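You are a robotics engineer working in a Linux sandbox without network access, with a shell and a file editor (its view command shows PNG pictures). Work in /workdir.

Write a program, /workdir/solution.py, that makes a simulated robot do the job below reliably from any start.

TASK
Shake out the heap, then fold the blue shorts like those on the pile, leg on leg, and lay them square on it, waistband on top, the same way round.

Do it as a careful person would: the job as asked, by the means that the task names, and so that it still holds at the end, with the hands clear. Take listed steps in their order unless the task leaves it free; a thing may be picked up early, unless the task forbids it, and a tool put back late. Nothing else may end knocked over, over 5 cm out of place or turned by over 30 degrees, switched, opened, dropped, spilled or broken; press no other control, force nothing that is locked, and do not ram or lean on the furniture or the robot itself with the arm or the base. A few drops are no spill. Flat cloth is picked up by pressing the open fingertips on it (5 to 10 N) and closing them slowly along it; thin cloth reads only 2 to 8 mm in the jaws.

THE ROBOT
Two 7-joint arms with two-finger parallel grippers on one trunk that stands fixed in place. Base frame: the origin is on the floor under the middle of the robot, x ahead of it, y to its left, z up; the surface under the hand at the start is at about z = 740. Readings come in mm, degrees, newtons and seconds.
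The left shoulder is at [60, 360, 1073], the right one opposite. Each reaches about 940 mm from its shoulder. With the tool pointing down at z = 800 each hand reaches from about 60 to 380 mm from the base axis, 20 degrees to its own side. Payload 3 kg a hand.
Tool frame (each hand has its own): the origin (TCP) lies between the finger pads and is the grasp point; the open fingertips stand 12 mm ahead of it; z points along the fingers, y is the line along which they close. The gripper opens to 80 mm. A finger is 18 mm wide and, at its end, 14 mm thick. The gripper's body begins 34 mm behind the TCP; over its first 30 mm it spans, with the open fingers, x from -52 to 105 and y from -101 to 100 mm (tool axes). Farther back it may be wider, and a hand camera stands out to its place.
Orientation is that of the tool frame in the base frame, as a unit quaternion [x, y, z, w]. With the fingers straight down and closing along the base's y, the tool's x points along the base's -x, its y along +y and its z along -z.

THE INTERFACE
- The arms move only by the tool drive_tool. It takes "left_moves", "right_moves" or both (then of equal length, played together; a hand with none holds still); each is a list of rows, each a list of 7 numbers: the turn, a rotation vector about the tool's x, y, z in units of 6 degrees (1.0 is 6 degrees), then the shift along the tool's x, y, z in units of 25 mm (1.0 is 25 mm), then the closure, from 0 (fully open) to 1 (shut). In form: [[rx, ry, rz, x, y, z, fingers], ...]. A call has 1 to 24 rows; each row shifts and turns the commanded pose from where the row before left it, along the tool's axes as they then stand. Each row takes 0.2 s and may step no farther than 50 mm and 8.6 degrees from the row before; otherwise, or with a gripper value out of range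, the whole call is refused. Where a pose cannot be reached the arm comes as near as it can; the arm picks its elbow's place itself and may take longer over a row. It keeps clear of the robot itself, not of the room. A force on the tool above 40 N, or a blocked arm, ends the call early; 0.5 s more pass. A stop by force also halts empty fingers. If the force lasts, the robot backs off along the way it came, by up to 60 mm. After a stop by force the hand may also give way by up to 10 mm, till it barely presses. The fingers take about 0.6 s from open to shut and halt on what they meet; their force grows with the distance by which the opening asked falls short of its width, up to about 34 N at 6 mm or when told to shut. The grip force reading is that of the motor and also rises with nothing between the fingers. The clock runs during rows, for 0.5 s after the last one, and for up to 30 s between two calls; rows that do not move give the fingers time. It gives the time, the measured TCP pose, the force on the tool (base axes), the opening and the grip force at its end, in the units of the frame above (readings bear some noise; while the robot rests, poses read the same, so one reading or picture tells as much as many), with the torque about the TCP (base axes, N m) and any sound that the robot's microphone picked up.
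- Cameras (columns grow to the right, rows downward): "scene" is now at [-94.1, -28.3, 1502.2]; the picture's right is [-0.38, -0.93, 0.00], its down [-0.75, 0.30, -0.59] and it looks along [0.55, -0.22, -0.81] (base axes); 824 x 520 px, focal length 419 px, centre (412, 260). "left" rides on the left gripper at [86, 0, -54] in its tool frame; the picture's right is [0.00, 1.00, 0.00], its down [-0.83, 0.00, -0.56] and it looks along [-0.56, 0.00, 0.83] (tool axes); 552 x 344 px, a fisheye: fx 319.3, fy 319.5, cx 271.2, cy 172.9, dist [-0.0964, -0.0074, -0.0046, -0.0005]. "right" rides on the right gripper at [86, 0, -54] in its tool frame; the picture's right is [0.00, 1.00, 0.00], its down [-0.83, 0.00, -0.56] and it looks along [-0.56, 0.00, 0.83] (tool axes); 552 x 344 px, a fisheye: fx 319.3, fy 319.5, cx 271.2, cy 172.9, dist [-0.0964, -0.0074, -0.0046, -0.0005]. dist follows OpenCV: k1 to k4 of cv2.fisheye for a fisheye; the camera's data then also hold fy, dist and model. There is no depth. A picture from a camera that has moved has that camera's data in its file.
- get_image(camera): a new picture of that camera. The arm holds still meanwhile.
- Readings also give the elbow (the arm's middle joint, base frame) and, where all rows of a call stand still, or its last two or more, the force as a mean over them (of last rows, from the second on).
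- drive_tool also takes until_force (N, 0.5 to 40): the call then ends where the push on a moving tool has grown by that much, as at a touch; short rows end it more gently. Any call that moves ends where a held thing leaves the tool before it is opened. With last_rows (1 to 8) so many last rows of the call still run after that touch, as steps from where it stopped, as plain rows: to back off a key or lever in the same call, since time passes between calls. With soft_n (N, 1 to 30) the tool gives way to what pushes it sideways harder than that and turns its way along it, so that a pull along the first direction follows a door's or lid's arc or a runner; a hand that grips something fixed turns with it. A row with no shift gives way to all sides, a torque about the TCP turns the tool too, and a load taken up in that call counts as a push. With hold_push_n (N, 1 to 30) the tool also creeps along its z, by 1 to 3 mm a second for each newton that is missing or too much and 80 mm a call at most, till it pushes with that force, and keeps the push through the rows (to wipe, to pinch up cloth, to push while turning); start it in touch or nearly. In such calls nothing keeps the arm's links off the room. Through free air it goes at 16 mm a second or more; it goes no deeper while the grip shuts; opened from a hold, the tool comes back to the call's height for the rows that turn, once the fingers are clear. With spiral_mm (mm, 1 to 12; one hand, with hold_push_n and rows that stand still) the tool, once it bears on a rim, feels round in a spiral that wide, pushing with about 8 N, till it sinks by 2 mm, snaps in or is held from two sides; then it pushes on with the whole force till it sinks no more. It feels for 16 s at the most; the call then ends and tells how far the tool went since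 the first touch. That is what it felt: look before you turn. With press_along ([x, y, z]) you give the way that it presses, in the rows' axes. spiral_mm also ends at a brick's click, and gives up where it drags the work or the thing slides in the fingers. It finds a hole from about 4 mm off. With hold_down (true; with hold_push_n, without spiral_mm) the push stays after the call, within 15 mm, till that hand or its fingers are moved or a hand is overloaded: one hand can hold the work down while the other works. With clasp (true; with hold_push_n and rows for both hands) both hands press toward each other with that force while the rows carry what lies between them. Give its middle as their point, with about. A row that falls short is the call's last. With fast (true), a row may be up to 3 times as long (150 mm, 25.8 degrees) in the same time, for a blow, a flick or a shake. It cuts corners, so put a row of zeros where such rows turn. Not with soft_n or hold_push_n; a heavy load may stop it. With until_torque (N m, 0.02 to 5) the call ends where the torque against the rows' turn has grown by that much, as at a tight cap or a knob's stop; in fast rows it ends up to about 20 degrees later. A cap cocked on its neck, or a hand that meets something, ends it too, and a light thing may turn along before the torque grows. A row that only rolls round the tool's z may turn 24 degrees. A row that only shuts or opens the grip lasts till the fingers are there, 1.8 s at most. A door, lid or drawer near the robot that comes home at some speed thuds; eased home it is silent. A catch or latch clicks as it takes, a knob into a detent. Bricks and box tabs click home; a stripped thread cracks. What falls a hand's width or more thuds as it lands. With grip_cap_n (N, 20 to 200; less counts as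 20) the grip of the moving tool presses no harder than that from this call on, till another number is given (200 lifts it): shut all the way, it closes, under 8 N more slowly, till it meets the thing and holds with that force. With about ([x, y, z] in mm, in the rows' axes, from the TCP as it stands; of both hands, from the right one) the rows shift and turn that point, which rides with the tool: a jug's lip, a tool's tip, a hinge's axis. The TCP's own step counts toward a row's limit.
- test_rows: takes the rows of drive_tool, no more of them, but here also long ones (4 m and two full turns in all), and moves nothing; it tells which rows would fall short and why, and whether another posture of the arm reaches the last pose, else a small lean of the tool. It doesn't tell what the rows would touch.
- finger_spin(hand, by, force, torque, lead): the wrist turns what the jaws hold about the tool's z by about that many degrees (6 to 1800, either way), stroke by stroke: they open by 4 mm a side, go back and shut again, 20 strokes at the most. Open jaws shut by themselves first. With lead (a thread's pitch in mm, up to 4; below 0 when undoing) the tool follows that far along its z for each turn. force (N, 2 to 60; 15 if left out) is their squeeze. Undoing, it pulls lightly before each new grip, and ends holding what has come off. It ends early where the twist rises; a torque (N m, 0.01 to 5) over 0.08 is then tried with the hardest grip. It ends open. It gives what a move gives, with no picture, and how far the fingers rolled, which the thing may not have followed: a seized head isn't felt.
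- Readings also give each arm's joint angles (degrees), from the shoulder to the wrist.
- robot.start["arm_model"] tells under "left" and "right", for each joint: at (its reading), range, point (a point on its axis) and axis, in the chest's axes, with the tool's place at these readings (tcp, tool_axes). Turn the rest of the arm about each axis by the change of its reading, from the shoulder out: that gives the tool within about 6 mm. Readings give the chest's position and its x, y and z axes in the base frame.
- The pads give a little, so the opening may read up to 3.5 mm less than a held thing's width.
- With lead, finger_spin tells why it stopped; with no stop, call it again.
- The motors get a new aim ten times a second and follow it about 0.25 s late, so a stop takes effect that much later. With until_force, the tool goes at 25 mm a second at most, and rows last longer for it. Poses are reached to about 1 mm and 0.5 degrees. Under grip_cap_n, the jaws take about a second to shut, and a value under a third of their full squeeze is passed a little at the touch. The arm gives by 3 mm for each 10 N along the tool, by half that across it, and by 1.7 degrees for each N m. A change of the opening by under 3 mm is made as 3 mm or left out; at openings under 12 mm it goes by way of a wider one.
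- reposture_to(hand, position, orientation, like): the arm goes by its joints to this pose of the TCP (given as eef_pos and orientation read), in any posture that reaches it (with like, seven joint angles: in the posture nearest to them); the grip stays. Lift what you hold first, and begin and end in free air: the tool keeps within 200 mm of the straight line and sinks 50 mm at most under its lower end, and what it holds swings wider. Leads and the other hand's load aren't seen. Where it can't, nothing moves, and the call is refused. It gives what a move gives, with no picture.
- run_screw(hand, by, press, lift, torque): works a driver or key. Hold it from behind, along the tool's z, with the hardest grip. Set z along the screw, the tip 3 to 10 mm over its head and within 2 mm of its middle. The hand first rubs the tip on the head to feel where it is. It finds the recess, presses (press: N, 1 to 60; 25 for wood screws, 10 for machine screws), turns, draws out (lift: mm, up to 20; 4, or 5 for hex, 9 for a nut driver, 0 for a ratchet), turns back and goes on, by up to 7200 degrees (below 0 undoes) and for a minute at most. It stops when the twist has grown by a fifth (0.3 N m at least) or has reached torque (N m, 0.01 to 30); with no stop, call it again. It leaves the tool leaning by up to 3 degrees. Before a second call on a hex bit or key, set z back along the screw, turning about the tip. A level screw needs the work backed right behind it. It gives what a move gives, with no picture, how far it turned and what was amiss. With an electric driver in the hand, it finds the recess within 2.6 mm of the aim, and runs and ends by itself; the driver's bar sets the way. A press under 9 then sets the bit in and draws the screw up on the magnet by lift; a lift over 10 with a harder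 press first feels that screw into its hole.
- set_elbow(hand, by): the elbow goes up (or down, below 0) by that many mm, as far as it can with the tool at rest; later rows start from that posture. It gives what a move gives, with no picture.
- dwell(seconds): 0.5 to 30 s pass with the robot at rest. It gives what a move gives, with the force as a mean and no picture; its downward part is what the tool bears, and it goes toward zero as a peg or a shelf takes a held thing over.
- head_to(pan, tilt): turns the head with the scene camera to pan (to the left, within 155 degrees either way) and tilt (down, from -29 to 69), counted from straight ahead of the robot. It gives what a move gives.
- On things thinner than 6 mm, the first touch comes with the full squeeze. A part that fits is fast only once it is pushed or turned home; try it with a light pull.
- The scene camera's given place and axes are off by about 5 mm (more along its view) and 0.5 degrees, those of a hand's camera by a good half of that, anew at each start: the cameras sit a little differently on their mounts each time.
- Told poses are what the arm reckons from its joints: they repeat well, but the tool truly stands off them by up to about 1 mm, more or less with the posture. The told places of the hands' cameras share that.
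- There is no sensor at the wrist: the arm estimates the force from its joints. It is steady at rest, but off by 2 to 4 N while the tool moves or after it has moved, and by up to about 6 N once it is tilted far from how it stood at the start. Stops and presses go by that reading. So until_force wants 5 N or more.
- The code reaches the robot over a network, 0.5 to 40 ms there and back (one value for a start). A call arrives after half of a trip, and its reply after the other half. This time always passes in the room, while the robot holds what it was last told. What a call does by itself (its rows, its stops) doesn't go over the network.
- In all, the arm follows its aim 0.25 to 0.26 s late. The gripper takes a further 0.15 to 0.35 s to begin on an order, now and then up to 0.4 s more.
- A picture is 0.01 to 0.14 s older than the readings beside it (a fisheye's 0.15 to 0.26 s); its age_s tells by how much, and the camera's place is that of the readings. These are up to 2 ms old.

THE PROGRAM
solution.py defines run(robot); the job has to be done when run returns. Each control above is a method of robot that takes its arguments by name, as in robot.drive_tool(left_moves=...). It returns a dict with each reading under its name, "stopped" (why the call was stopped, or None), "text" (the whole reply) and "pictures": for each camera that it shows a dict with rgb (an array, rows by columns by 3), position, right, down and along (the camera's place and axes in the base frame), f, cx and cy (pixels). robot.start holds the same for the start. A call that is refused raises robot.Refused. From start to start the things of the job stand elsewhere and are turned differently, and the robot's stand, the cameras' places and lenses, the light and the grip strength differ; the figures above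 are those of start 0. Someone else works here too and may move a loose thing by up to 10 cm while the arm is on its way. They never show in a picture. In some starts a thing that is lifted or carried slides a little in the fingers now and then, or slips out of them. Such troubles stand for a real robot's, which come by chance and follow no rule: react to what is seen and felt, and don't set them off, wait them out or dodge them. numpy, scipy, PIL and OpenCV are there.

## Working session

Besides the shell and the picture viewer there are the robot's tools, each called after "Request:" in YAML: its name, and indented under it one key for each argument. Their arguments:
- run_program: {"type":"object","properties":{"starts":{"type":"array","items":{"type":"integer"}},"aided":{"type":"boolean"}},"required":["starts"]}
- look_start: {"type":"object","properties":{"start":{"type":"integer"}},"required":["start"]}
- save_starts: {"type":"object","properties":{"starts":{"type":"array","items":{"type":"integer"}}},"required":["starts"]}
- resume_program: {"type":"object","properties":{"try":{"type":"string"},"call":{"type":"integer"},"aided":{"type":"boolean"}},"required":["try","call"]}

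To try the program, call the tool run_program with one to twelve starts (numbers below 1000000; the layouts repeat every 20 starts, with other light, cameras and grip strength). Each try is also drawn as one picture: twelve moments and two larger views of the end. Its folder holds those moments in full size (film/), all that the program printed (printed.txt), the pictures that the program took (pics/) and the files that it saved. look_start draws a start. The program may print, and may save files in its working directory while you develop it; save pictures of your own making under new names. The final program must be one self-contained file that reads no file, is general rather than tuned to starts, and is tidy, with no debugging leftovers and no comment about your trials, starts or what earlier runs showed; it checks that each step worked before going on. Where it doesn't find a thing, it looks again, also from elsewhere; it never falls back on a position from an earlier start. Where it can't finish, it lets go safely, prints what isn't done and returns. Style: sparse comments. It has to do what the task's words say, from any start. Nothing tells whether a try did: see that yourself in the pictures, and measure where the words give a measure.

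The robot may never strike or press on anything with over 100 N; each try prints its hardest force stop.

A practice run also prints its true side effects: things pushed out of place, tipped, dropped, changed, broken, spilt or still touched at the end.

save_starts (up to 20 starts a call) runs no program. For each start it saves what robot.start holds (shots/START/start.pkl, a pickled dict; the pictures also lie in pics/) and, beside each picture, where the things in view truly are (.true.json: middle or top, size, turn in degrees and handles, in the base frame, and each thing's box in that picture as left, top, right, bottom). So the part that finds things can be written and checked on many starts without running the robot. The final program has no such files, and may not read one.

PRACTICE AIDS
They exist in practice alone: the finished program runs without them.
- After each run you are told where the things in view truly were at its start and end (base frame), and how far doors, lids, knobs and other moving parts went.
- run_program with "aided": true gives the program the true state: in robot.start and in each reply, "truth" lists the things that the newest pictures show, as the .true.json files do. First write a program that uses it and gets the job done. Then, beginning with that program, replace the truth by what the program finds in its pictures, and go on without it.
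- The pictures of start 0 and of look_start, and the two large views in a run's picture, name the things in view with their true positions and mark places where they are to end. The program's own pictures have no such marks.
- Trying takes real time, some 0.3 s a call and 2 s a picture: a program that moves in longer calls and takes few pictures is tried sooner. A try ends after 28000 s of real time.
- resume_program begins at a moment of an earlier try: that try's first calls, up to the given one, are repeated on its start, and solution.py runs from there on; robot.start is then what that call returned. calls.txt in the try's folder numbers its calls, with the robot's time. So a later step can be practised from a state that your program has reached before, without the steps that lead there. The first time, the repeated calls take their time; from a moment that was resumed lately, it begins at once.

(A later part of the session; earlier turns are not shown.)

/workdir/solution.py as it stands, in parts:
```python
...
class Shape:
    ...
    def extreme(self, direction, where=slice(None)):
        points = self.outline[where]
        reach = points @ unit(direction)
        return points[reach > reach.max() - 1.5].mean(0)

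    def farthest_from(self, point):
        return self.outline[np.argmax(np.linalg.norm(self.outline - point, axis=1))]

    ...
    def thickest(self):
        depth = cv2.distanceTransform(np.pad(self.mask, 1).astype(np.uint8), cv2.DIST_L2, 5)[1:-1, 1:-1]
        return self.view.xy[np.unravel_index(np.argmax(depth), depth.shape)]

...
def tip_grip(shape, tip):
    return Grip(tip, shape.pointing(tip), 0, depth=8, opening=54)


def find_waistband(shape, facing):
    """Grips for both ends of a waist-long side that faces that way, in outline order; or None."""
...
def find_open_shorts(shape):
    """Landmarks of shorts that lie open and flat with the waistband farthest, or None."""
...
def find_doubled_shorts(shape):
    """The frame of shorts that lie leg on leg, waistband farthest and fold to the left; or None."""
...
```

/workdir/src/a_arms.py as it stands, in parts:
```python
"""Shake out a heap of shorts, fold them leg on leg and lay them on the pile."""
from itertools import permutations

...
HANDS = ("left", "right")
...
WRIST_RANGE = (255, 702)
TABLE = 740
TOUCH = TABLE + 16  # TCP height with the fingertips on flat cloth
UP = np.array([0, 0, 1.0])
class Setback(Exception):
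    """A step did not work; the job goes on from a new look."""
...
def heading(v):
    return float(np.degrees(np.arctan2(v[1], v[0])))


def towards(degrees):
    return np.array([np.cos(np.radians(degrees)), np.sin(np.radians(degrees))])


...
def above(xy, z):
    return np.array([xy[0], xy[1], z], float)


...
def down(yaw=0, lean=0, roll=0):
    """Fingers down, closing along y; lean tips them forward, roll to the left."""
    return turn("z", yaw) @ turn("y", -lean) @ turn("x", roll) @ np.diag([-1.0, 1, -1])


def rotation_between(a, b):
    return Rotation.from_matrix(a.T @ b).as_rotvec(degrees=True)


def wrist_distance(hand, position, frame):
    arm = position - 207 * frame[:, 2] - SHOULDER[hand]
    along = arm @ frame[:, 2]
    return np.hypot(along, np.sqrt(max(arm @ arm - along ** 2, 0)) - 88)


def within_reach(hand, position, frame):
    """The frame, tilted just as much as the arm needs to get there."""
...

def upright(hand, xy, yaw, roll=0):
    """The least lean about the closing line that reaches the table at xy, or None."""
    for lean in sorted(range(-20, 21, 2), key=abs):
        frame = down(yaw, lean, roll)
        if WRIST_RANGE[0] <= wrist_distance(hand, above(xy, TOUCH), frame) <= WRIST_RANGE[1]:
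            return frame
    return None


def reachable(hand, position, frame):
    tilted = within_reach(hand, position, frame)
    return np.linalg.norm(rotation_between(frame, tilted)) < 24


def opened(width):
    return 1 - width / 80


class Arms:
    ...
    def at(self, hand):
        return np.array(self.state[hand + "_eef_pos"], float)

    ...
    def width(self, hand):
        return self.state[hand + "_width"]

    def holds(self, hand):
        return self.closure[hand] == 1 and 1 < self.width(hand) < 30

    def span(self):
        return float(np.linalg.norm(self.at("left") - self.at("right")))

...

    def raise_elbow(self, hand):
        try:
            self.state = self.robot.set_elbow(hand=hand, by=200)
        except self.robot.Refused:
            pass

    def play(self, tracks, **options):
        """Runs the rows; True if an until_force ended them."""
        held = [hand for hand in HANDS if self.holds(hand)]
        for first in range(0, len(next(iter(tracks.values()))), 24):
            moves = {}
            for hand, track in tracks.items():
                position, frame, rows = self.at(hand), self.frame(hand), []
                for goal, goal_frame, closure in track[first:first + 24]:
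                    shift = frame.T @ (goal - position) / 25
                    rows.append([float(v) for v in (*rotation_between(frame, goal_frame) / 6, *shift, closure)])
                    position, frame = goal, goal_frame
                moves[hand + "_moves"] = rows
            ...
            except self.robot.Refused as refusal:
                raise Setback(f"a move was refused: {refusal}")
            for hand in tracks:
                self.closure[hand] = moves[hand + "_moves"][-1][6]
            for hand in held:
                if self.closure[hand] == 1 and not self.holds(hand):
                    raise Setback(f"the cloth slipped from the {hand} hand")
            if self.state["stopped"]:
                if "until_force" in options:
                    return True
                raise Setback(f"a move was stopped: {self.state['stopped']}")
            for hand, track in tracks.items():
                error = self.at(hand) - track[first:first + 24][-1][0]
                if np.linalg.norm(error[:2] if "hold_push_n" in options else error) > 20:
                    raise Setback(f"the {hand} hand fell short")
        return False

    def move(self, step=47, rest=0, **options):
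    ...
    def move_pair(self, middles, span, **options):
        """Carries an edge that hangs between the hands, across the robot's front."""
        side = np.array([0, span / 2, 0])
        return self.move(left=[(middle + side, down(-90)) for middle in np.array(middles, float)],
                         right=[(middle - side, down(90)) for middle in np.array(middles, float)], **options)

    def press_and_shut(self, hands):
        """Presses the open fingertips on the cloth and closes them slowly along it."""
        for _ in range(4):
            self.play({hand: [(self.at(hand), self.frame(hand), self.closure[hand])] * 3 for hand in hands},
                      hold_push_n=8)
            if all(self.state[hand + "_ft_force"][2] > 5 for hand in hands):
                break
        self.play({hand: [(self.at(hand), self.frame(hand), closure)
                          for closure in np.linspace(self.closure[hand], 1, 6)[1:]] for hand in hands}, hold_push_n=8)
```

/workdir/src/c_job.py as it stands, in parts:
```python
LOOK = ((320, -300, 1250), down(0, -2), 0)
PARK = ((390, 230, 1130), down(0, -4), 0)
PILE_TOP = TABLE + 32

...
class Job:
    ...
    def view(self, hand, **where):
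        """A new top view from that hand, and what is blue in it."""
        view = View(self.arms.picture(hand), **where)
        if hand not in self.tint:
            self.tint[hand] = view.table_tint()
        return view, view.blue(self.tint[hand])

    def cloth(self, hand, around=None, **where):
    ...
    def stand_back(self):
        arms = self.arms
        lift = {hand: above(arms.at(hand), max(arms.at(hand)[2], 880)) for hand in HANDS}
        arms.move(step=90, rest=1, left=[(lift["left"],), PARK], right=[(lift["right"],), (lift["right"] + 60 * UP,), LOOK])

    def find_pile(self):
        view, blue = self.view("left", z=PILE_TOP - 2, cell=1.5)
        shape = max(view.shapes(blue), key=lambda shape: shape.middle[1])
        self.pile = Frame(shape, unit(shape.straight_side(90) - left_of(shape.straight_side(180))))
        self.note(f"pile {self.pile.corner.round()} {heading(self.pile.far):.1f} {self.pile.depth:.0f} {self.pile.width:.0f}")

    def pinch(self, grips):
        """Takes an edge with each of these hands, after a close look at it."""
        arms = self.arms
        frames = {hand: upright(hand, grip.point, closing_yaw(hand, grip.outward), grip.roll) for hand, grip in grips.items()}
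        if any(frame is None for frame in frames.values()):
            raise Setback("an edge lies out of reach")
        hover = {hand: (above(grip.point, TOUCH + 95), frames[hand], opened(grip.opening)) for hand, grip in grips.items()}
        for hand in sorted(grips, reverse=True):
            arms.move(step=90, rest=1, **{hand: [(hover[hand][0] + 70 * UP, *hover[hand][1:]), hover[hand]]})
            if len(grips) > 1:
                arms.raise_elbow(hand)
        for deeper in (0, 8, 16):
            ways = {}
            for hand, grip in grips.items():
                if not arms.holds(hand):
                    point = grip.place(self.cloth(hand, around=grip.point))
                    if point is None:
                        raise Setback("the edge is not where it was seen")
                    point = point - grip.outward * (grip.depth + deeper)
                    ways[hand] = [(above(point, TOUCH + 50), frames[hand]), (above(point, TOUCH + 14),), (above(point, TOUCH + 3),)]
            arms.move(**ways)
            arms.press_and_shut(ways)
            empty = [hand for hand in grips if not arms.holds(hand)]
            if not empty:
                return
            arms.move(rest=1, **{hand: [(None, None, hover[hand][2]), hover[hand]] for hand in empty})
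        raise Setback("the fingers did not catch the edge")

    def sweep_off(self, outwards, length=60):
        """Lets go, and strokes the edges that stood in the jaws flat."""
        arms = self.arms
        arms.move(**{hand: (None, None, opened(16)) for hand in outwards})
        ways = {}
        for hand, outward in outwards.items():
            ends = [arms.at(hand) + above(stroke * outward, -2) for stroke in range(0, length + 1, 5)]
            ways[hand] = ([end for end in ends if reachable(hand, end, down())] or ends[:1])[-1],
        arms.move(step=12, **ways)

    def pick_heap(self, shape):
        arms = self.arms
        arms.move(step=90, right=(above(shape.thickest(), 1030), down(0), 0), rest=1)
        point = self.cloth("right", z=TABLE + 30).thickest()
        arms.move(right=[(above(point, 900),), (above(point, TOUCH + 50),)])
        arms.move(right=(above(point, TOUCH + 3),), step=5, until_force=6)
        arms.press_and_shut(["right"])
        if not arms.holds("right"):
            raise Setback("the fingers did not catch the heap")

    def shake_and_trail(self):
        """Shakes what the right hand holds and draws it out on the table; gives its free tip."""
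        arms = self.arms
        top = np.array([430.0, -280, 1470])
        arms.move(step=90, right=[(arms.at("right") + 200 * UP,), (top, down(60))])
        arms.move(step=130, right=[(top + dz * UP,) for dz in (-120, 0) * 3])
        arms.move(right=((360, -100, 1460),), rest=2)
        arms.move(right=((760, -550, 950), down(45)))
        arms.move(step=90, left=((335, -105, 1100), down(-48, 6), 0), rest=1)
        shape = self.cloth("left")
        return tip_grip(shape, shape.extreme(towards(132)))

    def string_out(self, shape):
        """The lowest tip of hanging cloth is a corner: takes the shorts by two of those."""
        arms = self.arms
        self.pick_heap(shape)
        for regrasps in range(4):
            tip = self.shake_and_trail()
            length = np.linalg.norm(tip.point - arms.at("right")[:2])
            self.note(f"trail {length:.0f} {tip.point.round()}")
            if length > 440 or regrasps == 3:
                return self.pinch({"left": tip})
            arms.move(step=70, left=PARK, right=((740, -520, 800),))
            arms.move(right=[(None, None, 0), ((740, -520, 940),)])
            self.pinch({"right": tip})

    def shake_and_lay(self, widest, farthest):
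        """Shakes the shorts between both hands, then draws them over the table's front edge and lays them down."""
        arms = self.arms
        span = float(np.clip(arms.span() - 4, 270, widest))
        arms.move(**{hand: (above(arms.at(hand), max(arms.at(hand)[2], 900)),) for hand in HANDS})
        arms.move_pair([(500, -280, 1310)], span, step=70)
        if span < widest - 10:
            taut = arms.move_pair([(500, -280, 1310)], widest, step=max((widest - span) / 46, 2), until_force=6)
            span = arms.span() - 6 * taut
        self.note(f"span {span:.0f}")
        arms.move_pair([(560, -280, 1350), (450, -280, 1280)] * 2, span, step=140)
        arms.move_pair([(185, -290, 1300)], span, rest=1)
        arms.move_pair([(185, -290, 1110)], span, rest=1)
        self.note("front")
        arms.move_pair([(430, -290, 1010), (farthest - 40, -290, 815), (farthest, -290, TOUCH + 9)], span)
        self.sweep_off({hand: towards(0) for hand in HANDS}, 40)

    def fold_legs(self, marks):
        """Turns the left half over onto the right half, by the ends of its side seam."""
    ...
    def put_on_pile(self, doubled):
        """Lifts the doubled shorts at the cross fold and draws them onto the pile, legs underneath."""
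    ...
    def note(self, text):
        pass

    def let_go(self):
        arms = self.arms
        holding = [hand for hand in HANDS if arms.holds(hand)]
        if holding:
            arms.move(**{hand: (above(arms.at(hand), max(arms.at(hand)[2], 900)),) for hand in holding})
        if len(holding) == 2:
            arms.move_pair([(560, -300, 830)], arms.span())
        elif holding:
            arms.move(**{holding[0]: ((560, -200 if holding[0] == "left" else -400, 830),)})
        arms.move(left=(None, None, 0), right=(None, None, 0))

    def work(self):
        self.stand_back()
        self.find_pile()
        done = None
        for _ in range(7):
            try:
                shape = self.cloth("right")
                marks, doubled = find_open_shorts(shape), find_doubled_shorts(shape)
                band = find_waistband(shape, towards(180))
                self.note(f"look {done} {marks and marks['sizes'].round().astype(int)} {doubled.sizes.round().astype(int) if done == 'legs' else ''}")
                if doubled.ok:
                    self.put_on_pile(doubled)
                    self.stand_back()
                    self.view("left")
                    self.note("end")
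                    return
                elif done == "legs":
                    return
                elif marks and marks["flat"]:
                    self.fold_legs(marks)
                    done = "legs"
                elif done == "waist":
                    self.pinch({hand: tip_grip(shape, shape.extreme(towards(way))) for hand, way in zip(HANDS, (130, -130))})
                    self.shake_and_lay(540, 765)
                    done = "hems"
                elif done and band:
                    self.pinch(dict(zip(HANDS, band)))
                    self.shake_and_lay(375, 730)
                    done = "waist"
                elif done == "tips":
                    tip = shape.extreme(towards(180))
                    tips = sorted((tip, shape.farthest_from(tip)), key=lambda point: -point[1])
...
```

```bash
cd /workdir; ls; cat mk.sh; ls dev; cat tmp/util.py tmp/marks.py; cat tmp/pinches.py; cat runs/017_start13/log.txt | cut -c1-260 | head -40
```

```text
dev
mk.sh
pics
runs
shots
solution.py
src
start0
tmp
#!/bin/bash
cd /workdir; cat src/a_arms.py src/b_eyes.py src/c_job.py src/z_dev.py $1 > solution.py; python3 -c "import solution"
e1.py
e10.py
e11.py
e2.py
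e3.py
e4.py
e5.py
e6.py
e7.py
e8.py
e9.py
lib0.py
lib1.py
x1.py
x2.py
import pickle, cv2, numpy as np, json
def project(p, P):
    d=np.asarray(P,float)-np.asarray(p['position'])
    x,y,z=d@np.asarray(p['right']),d@np.asarray(p['down']),d@np.asarray(p['along'])
    if p.get('model')=='fisheye':
        r=np.hypot(x,y)+1e-9; t=np.arctan2(r,z); k=p['dist']
        td=t*(1+k[0]*t**2+k[1]*t**4+k[2]*t**6+k[3]*t**8)
        td=np.where(t>1.3,10,td)
        return np.stack([p['cx']+p['f']*td*x/r,p['cy']+p['fy']*td*y/r],-1)
    return np.stack([p['cx']+p['f']*x/z,p['cy']+p['f']*y/z],-1)
def ortho(p,z=740,x0=100,x1=950,y0=-750,y1=600,s=1.0,grid=True):
    xs=np.arange(x1,x0,-s); ys=np.arange(y1,y0,-s)
    X,Y=np.meshgrid(xs,ys,indexing='ij')
    uv=project(p,np.stack([X,Y,np.full_like(X,z)],-1)).astype(np.float32)
    im=cv2.remap(np.ascontiguousarray(p['rgb'][:,:,::-1]),uv[...,0],uv[...,1],cv2.INTER_CUBIC)
    if grid:
        for x in range(int(np.ceil(x0/100))*100,int(x1),100):
            r=int((x1-x)/s); cv2.line(im,(0,r),(12,r),(0,255,255),1); cv2.putText(im,str(x),(14,r+4),0,.4,(0,255,255),1)
            for y in range(int(np.ceil(y0/100))*100,int(y1),100):
                c=int((y1-y)/s); cv2.drawMarker(im,(c,r),(0,255,255),cv2.MARKER_CROSS,5,1)
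        for y in range(int(np.ceil(y0/100))*100,int(y1),100):
            c=int((y1-y)/s); cv2.putText(im,str(y),(c-12,12),0,.4,(0,255,255),1)
    return im
def start(i): return pickle.load(open(f'/workdir/shots/{i}/start.pkl','rb'))
def loadpic(fn):
    p=json.load(open(fn[:-4]+'.json')); p['rgb']=cv2.imread(fn)[:,:,::-1].copy()
    for k in ('position','right','down','along'): p[k]=np.array(p[k])
    return p
def sheet(ims,cols,fn='/workdir/tmp/o.png',labels=None):
    h=max(i.shape[0] for i in ims); w=max(i.shape[1] for i in ims)
    rows=-(-len(ims)//cols); g=np.zeros((rows*h,cols*w,3),np.uint8)
    for k,i in enumerate(ims):
        if i.ndim==2: i=cv2.cvtColor(i,cv2.COLOR_GRAY2BGR)
        g[k//cols*h:k//cols*h+i.shape[0],k%cols*w:k%cols*w+i.shape[1]]=i
        if labels: cv2.putText(g,str(labels[k]),(k%cols*w+4,k//cols*h+i.shape[0]-6),0,.5,(0,255,0),1,cv2.LINE_AA)
    cv2.imwrite(fn,g)
def bright(im,t=170):
    return cv2.convertScaleAbs(im,alpha=t/max(np.percentile(im[im.max(-1)>5],70),1))
import sys,glob; sys.path.insert(0,'/workdir')
import solution as S
from util import *
np.set_printoptions(linewidth=200,suppress=True)
def looks(pat):
    for d in sorted(glob.glob('/workdir/runs/'+pat)):
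        prev=None
        for f in sorted(glob.glob(d+'/pics/*right.png')):
            p=loadpic(f)
            if p['position'][2]>1200 and p['position'][0]<300 and '/000' not in f:
                v=S.View(p); m=v.blue(v.table_tint()); sh=[s for s in v.shapes(m) if s.middle[1]<0]
                if not sh: continue
                if prev is not None and (prev^sh[0].mask).sum()<900: continue
                prev=sh[0].mask
                yield d.split('/')[-1].replace('_start','s')+' '+f[-13:-10],p,sh[0]
if __name__=='__main__':
  for pat in sys.argv[1:]:
    for l,p,sh in looks(pat):
        if sh.area<90000: continue
        o=S.find_open_shorts(sh); w=S.find_waistband(sh,S.towards(180))
        print(l,int(sh.area/1000),o and o['sizes'].round().astype(int),'near',w and [(g.point.round(),round(S.heading(g.outward))) for g in w])
import sys,glob,re
from util import *
# close-ups before each pinch, with the TCP and the width caught
ims=[];lb=[]
run=sys.argv[1]; lim=float(sys.argv[3]) if len(sys.argv)>3 else 1.45
starts=sys.argv[2].split(',') if sys.argv[2] else [d.split('start')[1] for d in sorted(glob.glob(f'/workdir/runs/{run}_*'))]
tot=0
for s in starts:
    d=f'/workdir/runs/{run}_start{s}'
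    calls=[l.split() for l in open(d+'/calls.txt') if l[0].isdigit()]
    gets=[int(c[0]) for c in calls if c[-1]=='get_image']
    fs=[f for f in sorted(glob.glob(d+'/pics/*.png')) if '/000' not in f]
    assert len(fs)==len(gets),(len(fs),len(gets))
    for l in open(d+'/log.txt'):
        if not l.startswith('pinch'): continue
        n=int(re.search(r'n=(\d+)',l)[1])
        for h,H in (('left','L'),('right','R')):
            m=re.search(H+r'\[(\S+) (\S+) (\S+)\] w(\S+)',l); x,y,z,w=map(float,m.groups())
            c=[f for f,g in zip(fs,gets) if n-4<=g<n and h in f]
            if not c or z>790: continue
            p=loadpic(c[-1])
            if p['position'][2]>950: continue
            tot+=1
            if w>lim: continue
            im=bright(ortho(p,744,x-70,x+70,y-70,y+70,.6,grid=False))
            r=p['right'][:2]/np.linalg.norm(p['right'][:2]); t=np.array([-r[1],r[0]])
            P=lambda q:(int((70-q[1])/.6),int((70-q[0])/.6))
            for sg in (1,-1): cv2.polylines(im,[np.array([P(sg*r*a+t*b) for a,b in ((25,9),(39,9),(39,-9),(25,-9))])],True,(0,0,255),1)
            ims.append(im); lb.append(f's{s} n{n} {H} w{w} z{z:.0f}')
print(len(ims),'of',tot)
sheet(ims,min(7,len(ims)),labels=lb)
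pile [435. 320.] -6.3 264 299 t=3 n=2 L[390 230 1130] w79.9 F[-0 1 -1] R[320 -300 1250] w79.9 F[-1 -0 0] | [416 -112 741] [405 -224 741] [399 -234 766] [399 -117 762] o0.18 top839
look None None  t=3 n=3 L[390 230 1130] w79.9 F[-0 1 -1] R[320 -300 1250] w79.9 F[-1 -0 0] | [416 -112 741] [405 -224 741] [399 -234 766] [399 -117 762] o0.18 top839
   note t=8.6 ["stopped in row 7 (right hand): the force on the tool changed by as much as was asked; the commanded pose now lies on the row's line, as far along as the tool got"]
pinch t=10 n=8 L[390 230 1130] w79.9 F[-1 0 0] R[468 -163 780] w79.9 F[2 -1 7] | [415 -114 741] [405 -224 741] [399 -235 766] [399 -117 760] o0.19 top834
pinch t=14 n=9 L[390 230 1130] w79.9 F[-1 0 -0] R[467 -164 778] w11.5 F[0 -2 7] | [415 -114 741] [405 -225 741] [407 -231 765] [397 -119 759] o0.19 top828 R=h0+82
trail 262 [ 564. -375.] t=27 n=15 L[335 -105 1100] w79.9 F[-0 1 -0] R[760 -549 951] w11.1 F[-1 -0 -1] | [589 -388 741] [656 -486 743] [734 -597 862] [717 -584 782] o0.22 top984 R=w1+104
pinch t=36 n=21 L[389 230 1131] w79.9 F[-0 2 0] R[571 -376 756] w53.8 F[-2 1 7] | [589 -388 741] [656 -486 743] [739 -606 763] [711 -582 750] o0.24 top838
pinch t=39 n=22 L[389 230 1131] w79.9 F[-0 2 0] R[571 -377 756] w3.6 F[1 -1 8] | [579 -374 740] [656 -485 743] [736 -605 764] [710 -581 750] o0.25 top837 R=h0+18
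trail 565 [459. -74.] t=52 n=28 L[335 -105 1100] w79.9 F[1 3 0] R[761 -551 952] w3.6 F[0 -1 -1] | [760 -545 922] [472 -83 741] [334 -231 746] [628 -434 750] o0.37 top960 R=h0+30
pinch t=57 n=32 L[468 -78 755] w54.2 F[1 2 5] R[761 -551 952] w3.6 F[-1 1 -0] | [760 -545 923] [473 -83 741] [334 -231 746] [628 -434 750] o0.37 top960 R=h0+29
pinch t=58 n=33 L[468 -78 754] w54.2 F[2 2 7] R[761 -551 952] w3.6 F[-1 1 -0] | [760 -545 923] [473 -83 741] [334 -231 746] [628 -434 750] o0.37 top960 R=h0+29
pinch t=65 n=34 L[469 -78 754] w3.6 F[0 -0 9] R[761 -551 952] w3.6 F[-1 1 0] | [760 -545 923] [463 -81 749] [334 -231 746] [628 -434 750] o0.38 top960 L=h1+9 R=h0+30
span 540 t=68 n=36 L[500 -11 1310] w3.5 F[0 -1 -2] R[499 -551 1308] w3.6 F[-0 0 -3] | [495 -545 1281] [500 -6 1304] [456 -113 862] [467 -479 892] o0.19 top1318 L=h1+8 R=h0+28
front t=77 n=39 L[185 -20 1111] w3.6 F[-1 -0 -2] R[186 -560 1110] w3.6 F[0 2 0] | [178 -555 1084] [185 -15 1106] [177 -122 660] [176 -490 691] o0.16 top1120 L=h1+7 R=h0+28
SETBACK a move was stopped: stopped in row 4 (right hand): the force on the tool passed its limit  goal [805 -22 764] [806 -560 765] t=83 n=42 L[784 -22 765] w15.5 F[1 0 -1] R[785 -560 766] w15.7 F[-1 -1 -0] | [760 -550 752] [773 -15 746] [334 -128 753] [362 -
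   note t=83.0 ['stopped in row 4 (right hand): the force on the tool passed its limit at 40 N (the readings are from after the stop); the commanded pose is now the measured one']
look None None  t=88 n=45 L[391 230 1131] w79.9 F[-0 1 -0] R[322 -300 1252] w79.2 F[-1 -2 -1] | [756 -544 754] [765 -13 749] [334 -128 753] [362 -494 767] o0.76 top778
pinch t=96 n=50 L[391 230 1131] w79.9 F[1 0 -0] R[525 -398 755] w79.4 F[-2 -1 7] | [756 -544 754] [765 -13 749] [334 -128 753] [362 -494 767] o0.76 top778
pinch t=101 n=51 L[391 230 1131] w79.9 F[1 0 -0] R[525 -397 755] w5.7 F[-1 1 7] | [752 -540 754] [764 -33 749] [342 -154 753] [376 -498 763] o0.68 top780 R=w0+180
trail 321 [ 586. -280.] t=114 n=57 L[335 -105 1101] w79.9 F[-2 0 0] R[759 -550 949] w4.3 F[-2 1 -2] | [751 -543 741] [662 -277 749] [637 -552 742] [781 -533 785] o0.26 top962 R=w0+166
pinch t=123 n=63 L[392 229 1130] w79.9 F[2 -0 1] R[592 -278 760] w54.0 F[-0 -1 7] | [751 -543 741] [663 -277 749] [637 -552 741] [788 -530 770] o0.29 top831
pinch t=130 n=64 L[392 229 1130] w79.9 F[2 -0 1] R[592 -279 758] w3.9 F[-0 -2 8] | [751 -543 741] [658 -272 749] [635 -549 741] [788 -530 770] o0.29 top831 R=h1+67
trail 524 [ 467. -118.] t=144 n=70 L[334 -105 1099] w79.9 F[1 2 0] R[761 -551 951] w3.6 F[-1 1 -2] | [473 -115 766] [809 -535 896] [561 -337 801] [535 -381 741] o0.33 top963 R=h1+75
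pinch t=149 n=74 L[474 -119 754] w54.3 F[-2 2 7] R[761 -550 951] w3.6 F[-0 1 -0] | [477 -122 770] [809 -534 896] [561 -337 801] [535 -381 741] o0.33 top964 R=h1+75
pinch t=156 n=75 L[474 -119 755] w2.9 F[0 -1 8] R[761 -550 951] w3.6 F[0 1 -0] | [476 -120 777] [809 -534 896] [560 -336 800] [535 -381 741] o0.33 top964 L=h0+22 R=h1+75
span 540 t=159 n=77 L[501 -12 1310] w2.9 F[1 0 -1] R[502 -548 1310] w3.6 F[0 0 -1] | [504 -10 1333] [555 -530 1271] [433 -533 953] [520 -186 890] o0.18 top1333 L=h0+23 R=h1+68
front t=167 n=80 L[185 -20 1111] w2.9 F[-0 -1 -3] R[185 -560 1111] w3.8 F[1 1 -2] | [188 -18 1134] [235 -549 1072] [179 -550 745] [207 -193 689] o0.14 top1134 L=h0+23 R=h1+65
SETBACK a move was stopped: stopped in row 4 (right hand): the force on the tool passed its limit  goal [804 -16 763] [806 -559 764] t=173 n=83 L[783 -16 764] w16.0 F[-0 3 -1] R[785 -558 766] w16.0 F[-1 1 0] | [781 4 773] [776 -490 747] [420 -552 756] [360 -19
   note t=172.9 ['stopped in row 4 (right hand): the force on the tool passed its limit at 40 N (the readings are from after the stop); the commanded pose is now the measured one']
look None None  t=179 n=86 L[390 229 1130] w79.9 F[-0 1 -2] R[321 -297 1248] w79.8 F[-1 -0 0] | [791 2 772] [775 -494 747] [420 -552 756] [360 -190 755] o0.71 top777
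pinch t=186 n=91 L[390 229 1129] w79.9 F[-1 1 -1] R[560 -426 755] w79.8 F[-2 -1 5] | [791 2 772] [775 -494 747] [420 -552 756] [360 -190 755] o0.71 top777
pinch t=187 n=92 L[390 229 1130] w79.9 F[-1 1 -1] R[560 -426 755] w79.8 F[-3 -1 8] | [791 2 772] [775 -494 747] [420 -552 756] [360 -190 755] o0.71 top777
pinch t=196 n=93 L[390 229 1129] w79.9 F[-1 1 -1] R[561 -426 755] w7.6 F[-0 2 8] | [781 -15 772] [775 -495 747] [444 -548 755] [370 -209 756] o0.65 top781 R=w1+169
trail 338 [ 607. -249.] t=209 n=99 L[335 -105 1100] w79.9 F[1 1 0] R[760 -551 950] w4.5 F[0 -0 -2] | [605 -245 755] [793 -389 749] [761 -624 789] [705 -540 743] o0.26 top965 R=w1+176
pinch t=218 n=105 L[389 231 1130] w79.9 F[-1 1 -2] R[611 -250 757] w54.0 F[-1 -1 5] | [607 -246 756] [794 -388 749] [798 -645 741] [705 -540 741] o0.31 top837
pinch t=225 n=106 L[389 231 1130] w79.9 F[-1 0 -2] R[613 -250 756] w3.6 F[0 -3 8] | [610 -252 756] [794 -387 749] [798 -645 741] [705 -539 741] o0.31 top839 R=h0+3
trail 597 [ 339. -125.] t=238 n=112 L[334 -105 1100] w79.9 F[1 0 0] R[760 -548 948] w3.5 F[-1 -0 -1] | [758 -549 949] [431 -77 749] [338 -126 745] [566 -389 747] o0.33 top962 R=h0+2
pinch t=243 n=116 L[342 -131 755] w53.9 F[-2 1 6] R[760 -548 949] w3.5 F[-1 0 -0] | [759 -549 949] [431 -77 749] [337 -126 743] [566 -389 747] o0.33 top962 R=h0+2
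pinch t=250 n=117 L[343 -131 755] w3.4 F[1 0 8] R[761 -548 948] w3.5 F[-2 0 -0] | [759 -549 949] [431 -77 749] [343 -130 746] [564 -387 749] o0.33 top962 L=w1+9 R=h0+2
span 540 t=253 n=119 L[501 -11 1310] w3.2 F[2 -1 -2] R[501 -551 1311] w3.5 F[-1 0 -1] | [501 -553 1312] [523 -60 866] [500 -10 1301] [447 -219 1021] o0.17 top1324 L=w1+9 R=h0+2
```

```bash
cd /workdir/runs; grep -h "other arm" 017_*/log.txt | grep note | cut -c1-330 | sort | uniq | head -8; echo; grep "SETBACK" 017_*/log.txt | grep -v "passed its limit" | sed 's/ | .*//' | cut -c1-250; echo; grep -h "passed its limit" 017_*/log.txt | grep SETBACK | grep -o "R\[[0-9]* [-0-9]* [0-9]*\]" | tr '\n' ' '; head -20 017_start13/calls.txt; ls 017_start13
```

```text
   note t=456.4 ['left hand out of reach, approached as far as the arm can: row 1 (row 1: the arm would meet the other arm; short by 23.0 mm and 0.0 degrees)']
   note t=457.9 ['left hand out of reach, approached as far as the arm can: row 1 (row 1: the arm would meet the other arm; short by 33.0 mm and 0.0 degrees)']
   note t=535.9 ['left hand out of reach, approached as far as the arm can: row 5 (row 5: the arm would meet the other arm; short by 19.0 mm and 9.0 degrees)']

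017_start0/log.txt:SETBACK a move was stopped: stopped in row 2 (right hand): the held thing left the tool; the comma goal [462 -180 776] t=11 n=9 L[390 230 1130] w80.0 F[2 1 0] R[463 -180 777] w45.8 F[0 -2 4]
017_start1/log.txt:SETBACK a move was stopped: stopped in row 4 (right hand): the held thing left the tool; the comma goal [602 -158 757] t=203 n=97 L[391 231 1131] w79.5 F[-1 0 0] R[602 -160 758] w14.8 F[1 1 4]
017_start1/log.txt:SETBACK the cloth slipped from the right hand goal [602 -160 900] t=204 n=98 L[391 231 1131] w79.5 F[-0 1 0] R[602 -159 899] w0.0 F[0 0 -0]
017_start10/log.txt:SETBACK a move was stopped: stopped in row 2 (right hand): the held thing left the tool; the comma goal [468 -182 778] t=11 n=9 L[390 230 1130] w80.0 F[1 -1 -0] R[468 -183 779] w46.5 F[2 -3 4]
017_start10/log.txt:SETBACK a move was stopped: stopped in row 2 (right hand): the held thing left the tool; the comma goal [464 -176 776] t=24 n=18 L[390 230 1130] w80.0 F[-1 2 -2] R[464 -176 777] w48.0 F[2 0 5]
017_start10/log.txt:SETBACK a move was stopped: stopped in row 2 (right hand): the held thing left the tool; the comma goal [459 -168 777] t=36 n=27 L[390 230 1130] w80.0 F[1 0 -3] R[460 -169 777] w46.4 F[1 -1 5]
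017_start10/log.txt:SETBACK a move was stopped: stopped in row 3 (right hand): the held thing left the tool; the comma goal [468 -178 774] t=50 n=36 L[390 230 1130] w80.0 F[0 0 -2] R[469 -177 776] w30.2 F[-2 0 6]
017_start10/log.txt:SETBACK a move was stopped: stopped in row 3 (right hand): the held thing left the tool; the comma goal [796 -516 771] t=96 n=64 L[390 230 1130] w80.0 F[1 -0 1] R[797 -518 772] w29.1 F[1 -2 3]
017_start10/log.txt:SETBACK the cloth slipped from the right hand goal [797 -518 900] t=98 n=65 L[390 230 1130] w80.0 F[-0 1 -1] R[797 -518 899] w0.0 F[-0 -0 0]
017_start13/log.txt:SETBACK a move was stopped: stopped in row 4 (right hand): the held thing left the tool; the comma goal [624 -130 757] t=480 n=218 L[388 232 1127] w79.7 F[-1 0 -1] R[625 -130 758] w16.0 F[-1 -1 3]
017_start13/log.txt:SETBACK the cloth slipped from the right hand goal [625 -130 900] t=481 n=219 L[388 232 1127] w79.7 F[-1 -0 -0] R[624 -130 899] w0.0 F[1 -1 -2]
017_start14/log.txt:SETBACK the left hand fell short goal [185 -20 1110] [185 -560 1110] t=456 n=219 L[185 -20 1284] w4.3 F[2 -0 -0] R[185 -560 1261] w3.6 F[-0 1 -0]
017_start14/log.txt:SETBACK the left hand fell short goal [560 -30 830] [560 -570 830] t=458 n=221 L[193 -21 1274] w4.3 F[1 -2 -2] R[214 -560 1228] w3.6 F[-1 1 -3]
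017_start18/log.txt:SETBACK the cloth slipped from the right hand goal [430 -280 1470] t=240 n=109 L[389 230 1130] w79.4 F[-0 -0 0] R[431 -281 1466] w1.0 F[-0 0 -0]
017_start18/log.txt:SETBACK the right hand fell short goal [390 230 1130] [320 -300 1250] t=324 n=152 L[388 230 1127] w80.1 F[1 -1 -2] R[335 -301 1264] w79.4 F[-1 1 2]
017_start2/log.txt:SETBACK the left hand fell short goal [335 -171 851] t=536 n=240 L[336 -166 940] w53.5 F[-1 -2 -1] R[760 -551 950] w3.1 F[-0 1 -1]
017_start5/log.txt:SETBACK a move was stopped: stopped in row 2 (right hand): the held thing left the tool; the comma goal [478 -206 784] t=12 n=10 L[390 230 1130] w80.1 F[1 1 0] R[479 -205 785] w46.5 F[1 -1 5]
017_start5/log.txt:SETBACK a move was stopped: stopped in row 2 (right hand): the held thing left the tool; the comma goal [476 -190 784] t=25 n=20 L[390 230 1130] w80.1 F[-0 0 1] R[478 -191 784] w48.6 F[0 -2 5]
017_start7/log.txt:SETBACK a move was stopped: stopped in row 4 (right hand): the held thing left the tool; the comma goal [674 -164 757] t=102 n=50 L[388 227 1129] w79.6 F[0 -0 -0] R[676 -165 758] w15.1 F[-1 -0 4]
017_start7/log.txt:SETBACK a move was stopped: stopped in row 3 (right hand): the held thing left the tool; the comma goal [617 -167 758] t=209 n=102 L[390 228 1129] w79.6 F[-1 -1 -1] R[617 -166 758] w29.5 F[0 0 3]
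017_start7/log.txt:SETBACK the cloth slipped from the right hand goal [617 -166 900] t=211 n=103 L[390 228 1129] w79.6 F[-1 0 -0] R[617 -165 898] w0.0 F[0 -1 -0]

R[786 -558 762] R[785 -559 767] R[784 -560 764] R[786 -562 762] R[784 -550 765] R[785 -559 764] R[786 -563 760] R[784 -562 764] R[785 -560 766] R[785 -558 766] R[785 -560 765] R[785 -562 766] R[784 -559 765] R[785 -557 763] R[785 -560 765] R[785 -558 762] R[785 -559 764] R[784 -559 764] R[784 -560 766] R[787 -559 764] R[785 -558 762] R[787 -562 762] R[785 -558 766] R[785 -561 764] R[785 -561 764] R[785 -564 764] R[784 -562 765] R[784 -562 764] R[786 -560 764] R[785 -561 766] R[785 -563 760] R[784 -561 764] R[785 -561 765] R[786 -557 762] R[785 -560 768] R[785 -562 764] R[786 -565 760] R[784 -557 766] R[785 -562 766] R[786 -562 762] R[786 -560 764] R[787 -560 762] R[786 -566 762] R[786 -558 761] R[785 -563 765] R[786 -562 761] R[785 -562 764] R[784 -562 764] R[784 -561 761] R[784 -562 764] R[785 -561 764] 1 3.0 s drive_tool
2 3.0 s get_image
3 3.2 s get_image
4 5.0 s drive_tool
5 5.0 s get_image
6 6.6 s drive_tool
7 8.6 s drive_tool
8 9.8 s drive_tool
9 13.6 s drive_tool
10 16.0 s drive_tool
11 19.2 s drive_tool
12 21.2 s drive_tool
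13 25.5 s drive_tool
14 27.2 s drive_tool
15 27.2 s get_image
16 29.6 s drive_tool
17 32.3 s drive_tool
18 33.8 s drive_tool
19 33.9 s get_image
20 35.0 s drive_tool
calls.txt
film
film.png
log.txt
pics
printed.txt
solution.py
```

```bash
cd /workdir/src && python3 - <<'E'
import re
a=open('a_arms.py').read()
a=a.replace('''TOUCH = TABLE + 16''','''WALL = 872  # the gripper's body stays on this side of it
TOUCH = TABLE + 16''')
a=a.replace('''def upright(hand, xy, yaw, roll=0):
    """The least lean about the closing line that reaches the table at xy, or None."""
    for lean in sorted(range(-20, 21, 2), key=abs):
        frame = down(yaw, lean, roll)
        if WRIST_RANGE[0] <= wrist_distance(hand, above(xy, TOUCH), frame) <= WRIST_RANGE[1]:
            return frame
    return None


def reachable(hand, position, frame):
    tilted = within_reach(hand, position, frame)
    return np.linalg.norm(rotation_between(frame, tilted)) < 24
''','''def clear_of_wall(position, frame):
    body = np.array([(x, y, -34) for x in (-52, 105) for y in (-101, 101)])
    return position[0] + (body @ frame[0]).max() < WALL


def upright(hand, xy, yaw, roll=0):
    """The frame nearest to that yaw and to upright that reaches the table at xy, or None."""
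    position = above(xy, TOUCH)
    for twist in sorted(range(-60, 61, 10), key=abs):
        for lean in sorted(range(-20, 21, 2), key=abs):
            frame = down(yaw + twist, lean, roll)
            if WRIST_RANGE[0] <= wrist_distance(hand, position, frame) <= WRIST_RANGE[1] and clear_of_wall(position, frame):
                return frame
    return None


def reachable(hand, position, frame):
    tilted = within_reach(hand, position, frame)
    return np.linalg.norm(rotation_between(down(heading(-frame[:, 0])), tilted)) < 24 and clear_of_wall(position, tilted)
''')
a=a.replace("1 < self.width(hand) < 30","0.7 < self.width(hand) < 30")
a=a.replace('''    def raise_elbow(self, hand):
        try:
            self.state = self.robot.set_elbow(hand=hand, by=200)
        except self.robot.Refused:
            pass
''','''    def raise_elbows(self, hands=HANDS):
        for hand in hands:
            with suppress(self.robot.Refused):
                self.state = self.robot.set_elbow(hand=hand, by=200)
''')
a=a.replace("from itertools import","from contextlib import suppress\nfrom itertools import")
a=a.replace('''        self.play({hand: [(self.at(hand), self.frame(hand), closure)
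                          for closure in np.linspace(self.closure[hand], 1, 6)[1:]] for hand in hands}, hold_push_n=8)
''','''        # Folds that slide out of the closing jaws end a call early.
        for rows in (5, 2, 1, 1):
            self.play({hand: [(self.at(hand), self.frame(hand), closure) for closure in
                              np.linspace(opened(self.width(hand)), 1, rows + 1)[1:]] for hand in hands}, hold_push_n=8)
            if not self.state["stopped"]:
                return
''')
a=a.replace('''                if "until_force" in options:
                    return True
''','''                if "until_force" in options or "hold_push_n" in options:
                    return True
''')
a=a.replace('''        held = [hand for hand in HANDS if self.holds(hand)]
''','''        held = [hand for hand in HANDS if self.holds(hand) and not (hand in tracks and "hold_push_n" in options)]
''')
a=a.replace('"""Runs the rows; True if an until_force ended them."""','"""Runs the rows; True if a stop that was reckoned with ended them."""')
open('a_arms.py','w').write(a)

c=open('c_job.py').read()
c=c.replace('''(lift["right"] + 60 * UP,), LOOK])
''','''(lift["right"] + 60 * UP,), LOOK])
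        arms.raise_elbows()
''')
c=c.replace("                arms.raise_elbow(hand)\n","                arms.raise_elbows([hand])\n")
c=c.replace("if reachable(hand, end, down())]","if reachable(hand, end, arms.frame(hand))]")
c=c.replace('''        arms.move(step=90, right=(above(shape.thickest(), 1030), down(0), 0), rest=1)
        point = self.cloth("right", z=TABLE + 30).thickest()
''','''        arms.move(step=90, right=(above(np.minimum(shape.thickest(), (760, 0)), 1030), down(0), opened(56)), rest=1)
        point = np.minimum(self.cloth("right", z=TABLE + 30).thickest(), (810, 0))
''')
c=c.replace('''        arms.move(right=((760, -550, 950), down(45)))
''','''        arms.move(right=((760, -550, 950), down(45)))
        arms.raise_elbows(["right"])
''')
c=c.replace('''            if length > 440 or regrasps == 3:
''','''            if length < 170:
                raise Setback("the shorts still hang in a bunch")
            if length > 440 or regrasps == 3:
''')
c=c.replace('''        self.note(f"span {span:.0f}")
''','''        self.note(f"span {span:.0f}")
        arms.raise_elbows()
''')
c=c.replace("540, 765","540, 755")
i=c.index("    def let_go(self):")
c=c[:i]+'''    def let_go(self):
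        """Lays what is held on the free part of the table."""
        arms = self.arms
        holding = [hand for hand in HANDS if arms.holds(hand)]
        if holding:
            arms.raise_elbows()
            arms.move(**{hand: (above(arms.at(hand), max(arms.at(hand)[2], 900)),) for hand in holding})
        if len(holding) == 2:
            arms.move_pair([(480, -300, 1250), (620, -300, 830)], max(arms.span() - 10, 230))
        elif holding:
            y = -200 if holding == ["left"] else -380
            other, = set(HANDS) - set(holding)
            arms.move(step=70, **{other: [(arms.at(other) + 80 * UP, None, 0), PARK if other == "left" else ASIDE]})
            arms.move(**{holding[0]: [((450, y, 1380), down()), ((600, y, 850),)]})
        if max(arms.closure.values()) > 0.9:
            arms.move(left=(None, None, 0), right=(None, None, 0))

    def step(self, done):
        shape = self.cloth("right")
        marks, doubled = find_open_shorts(shape), find_doubled_shorts(shape)
        band = find_waistband(shape, towards(180)) if shape.area > 120000 else None
        self.note(f"look {done} {shape.area / 1000:.0f} {marks and marks['sizes'].round().astype(int)} {doubled.sizes.round().astype(int) if done == 'legs' else ''}")
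        if doubled.ok:
            self.put_on_pile(doubled)
            self.stand_back()
            self.view("left")
            self.note("end")
            return "pile"
        if done == "legs":
            return "pile"
        if marks and marks["flat"]:
            self.fold_legs(marks)
            return "legs"
        if done == "waist":
            self.pinch({hand: tip_grip(shape, shape.extreme(towards(way))) for hand, way in zip(HANDS, (130, -130))})
            self.shake_and_lay(540, 755)
            return "hems"
        if band:
            self.pinch(dict(zip(HANDS, band)))
            self.shake_and_lay(375, 730)
            return "waist"
        if done == "tips":
            tip = shape.extreme(towards(180))
            tips = sorted((tip, shape.farthest_from(tip)), key=lambda point: -point[1])
            self.pinch({hand: tip_grip(shape, point) for hand, point in zip(HANDS, tips)})
            self.shake_and_lay(540, 755)
            return "hems"
        self.string_out(shape)
        self.shake_and_lay(540, 755)
        return "tips"

    def work(self):
        done = None
        for _ in range(7):
            try:
                self.let_go()
                self.stand_back()
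                if self.pile is None:
                    self.find_pile()
                done = self.step(done)
            except Setback as setback:
                print(setback)
                done = None
            if done == "pile" or self.arms.state["clock"] > 330:
                break
        with suppress(Setback):
            self.let_go()
            self.stand_back()
            self.cloth("right")


def run(robot):
    Job(robot).work()
'''
c=c.replace("PILE_TOP =","ASIDE = ((420, -620, 1100), down(0), 0)\nPILE_TOP =",1)
open('c_job.py','w').write(c)
E
cd /workdir; ./mk.sh; grep -n "raise_elbow" solution.py
```

```text
132:    def raise_elbows(self, hands=HANDS):
478:        arms.raise_elbows()
496:                arms.raise_elbows([hand])
542:        arms.raise_elbows(["right"])
573:        arms.raise_elbows()
637:            arms.raise_elbows()
```

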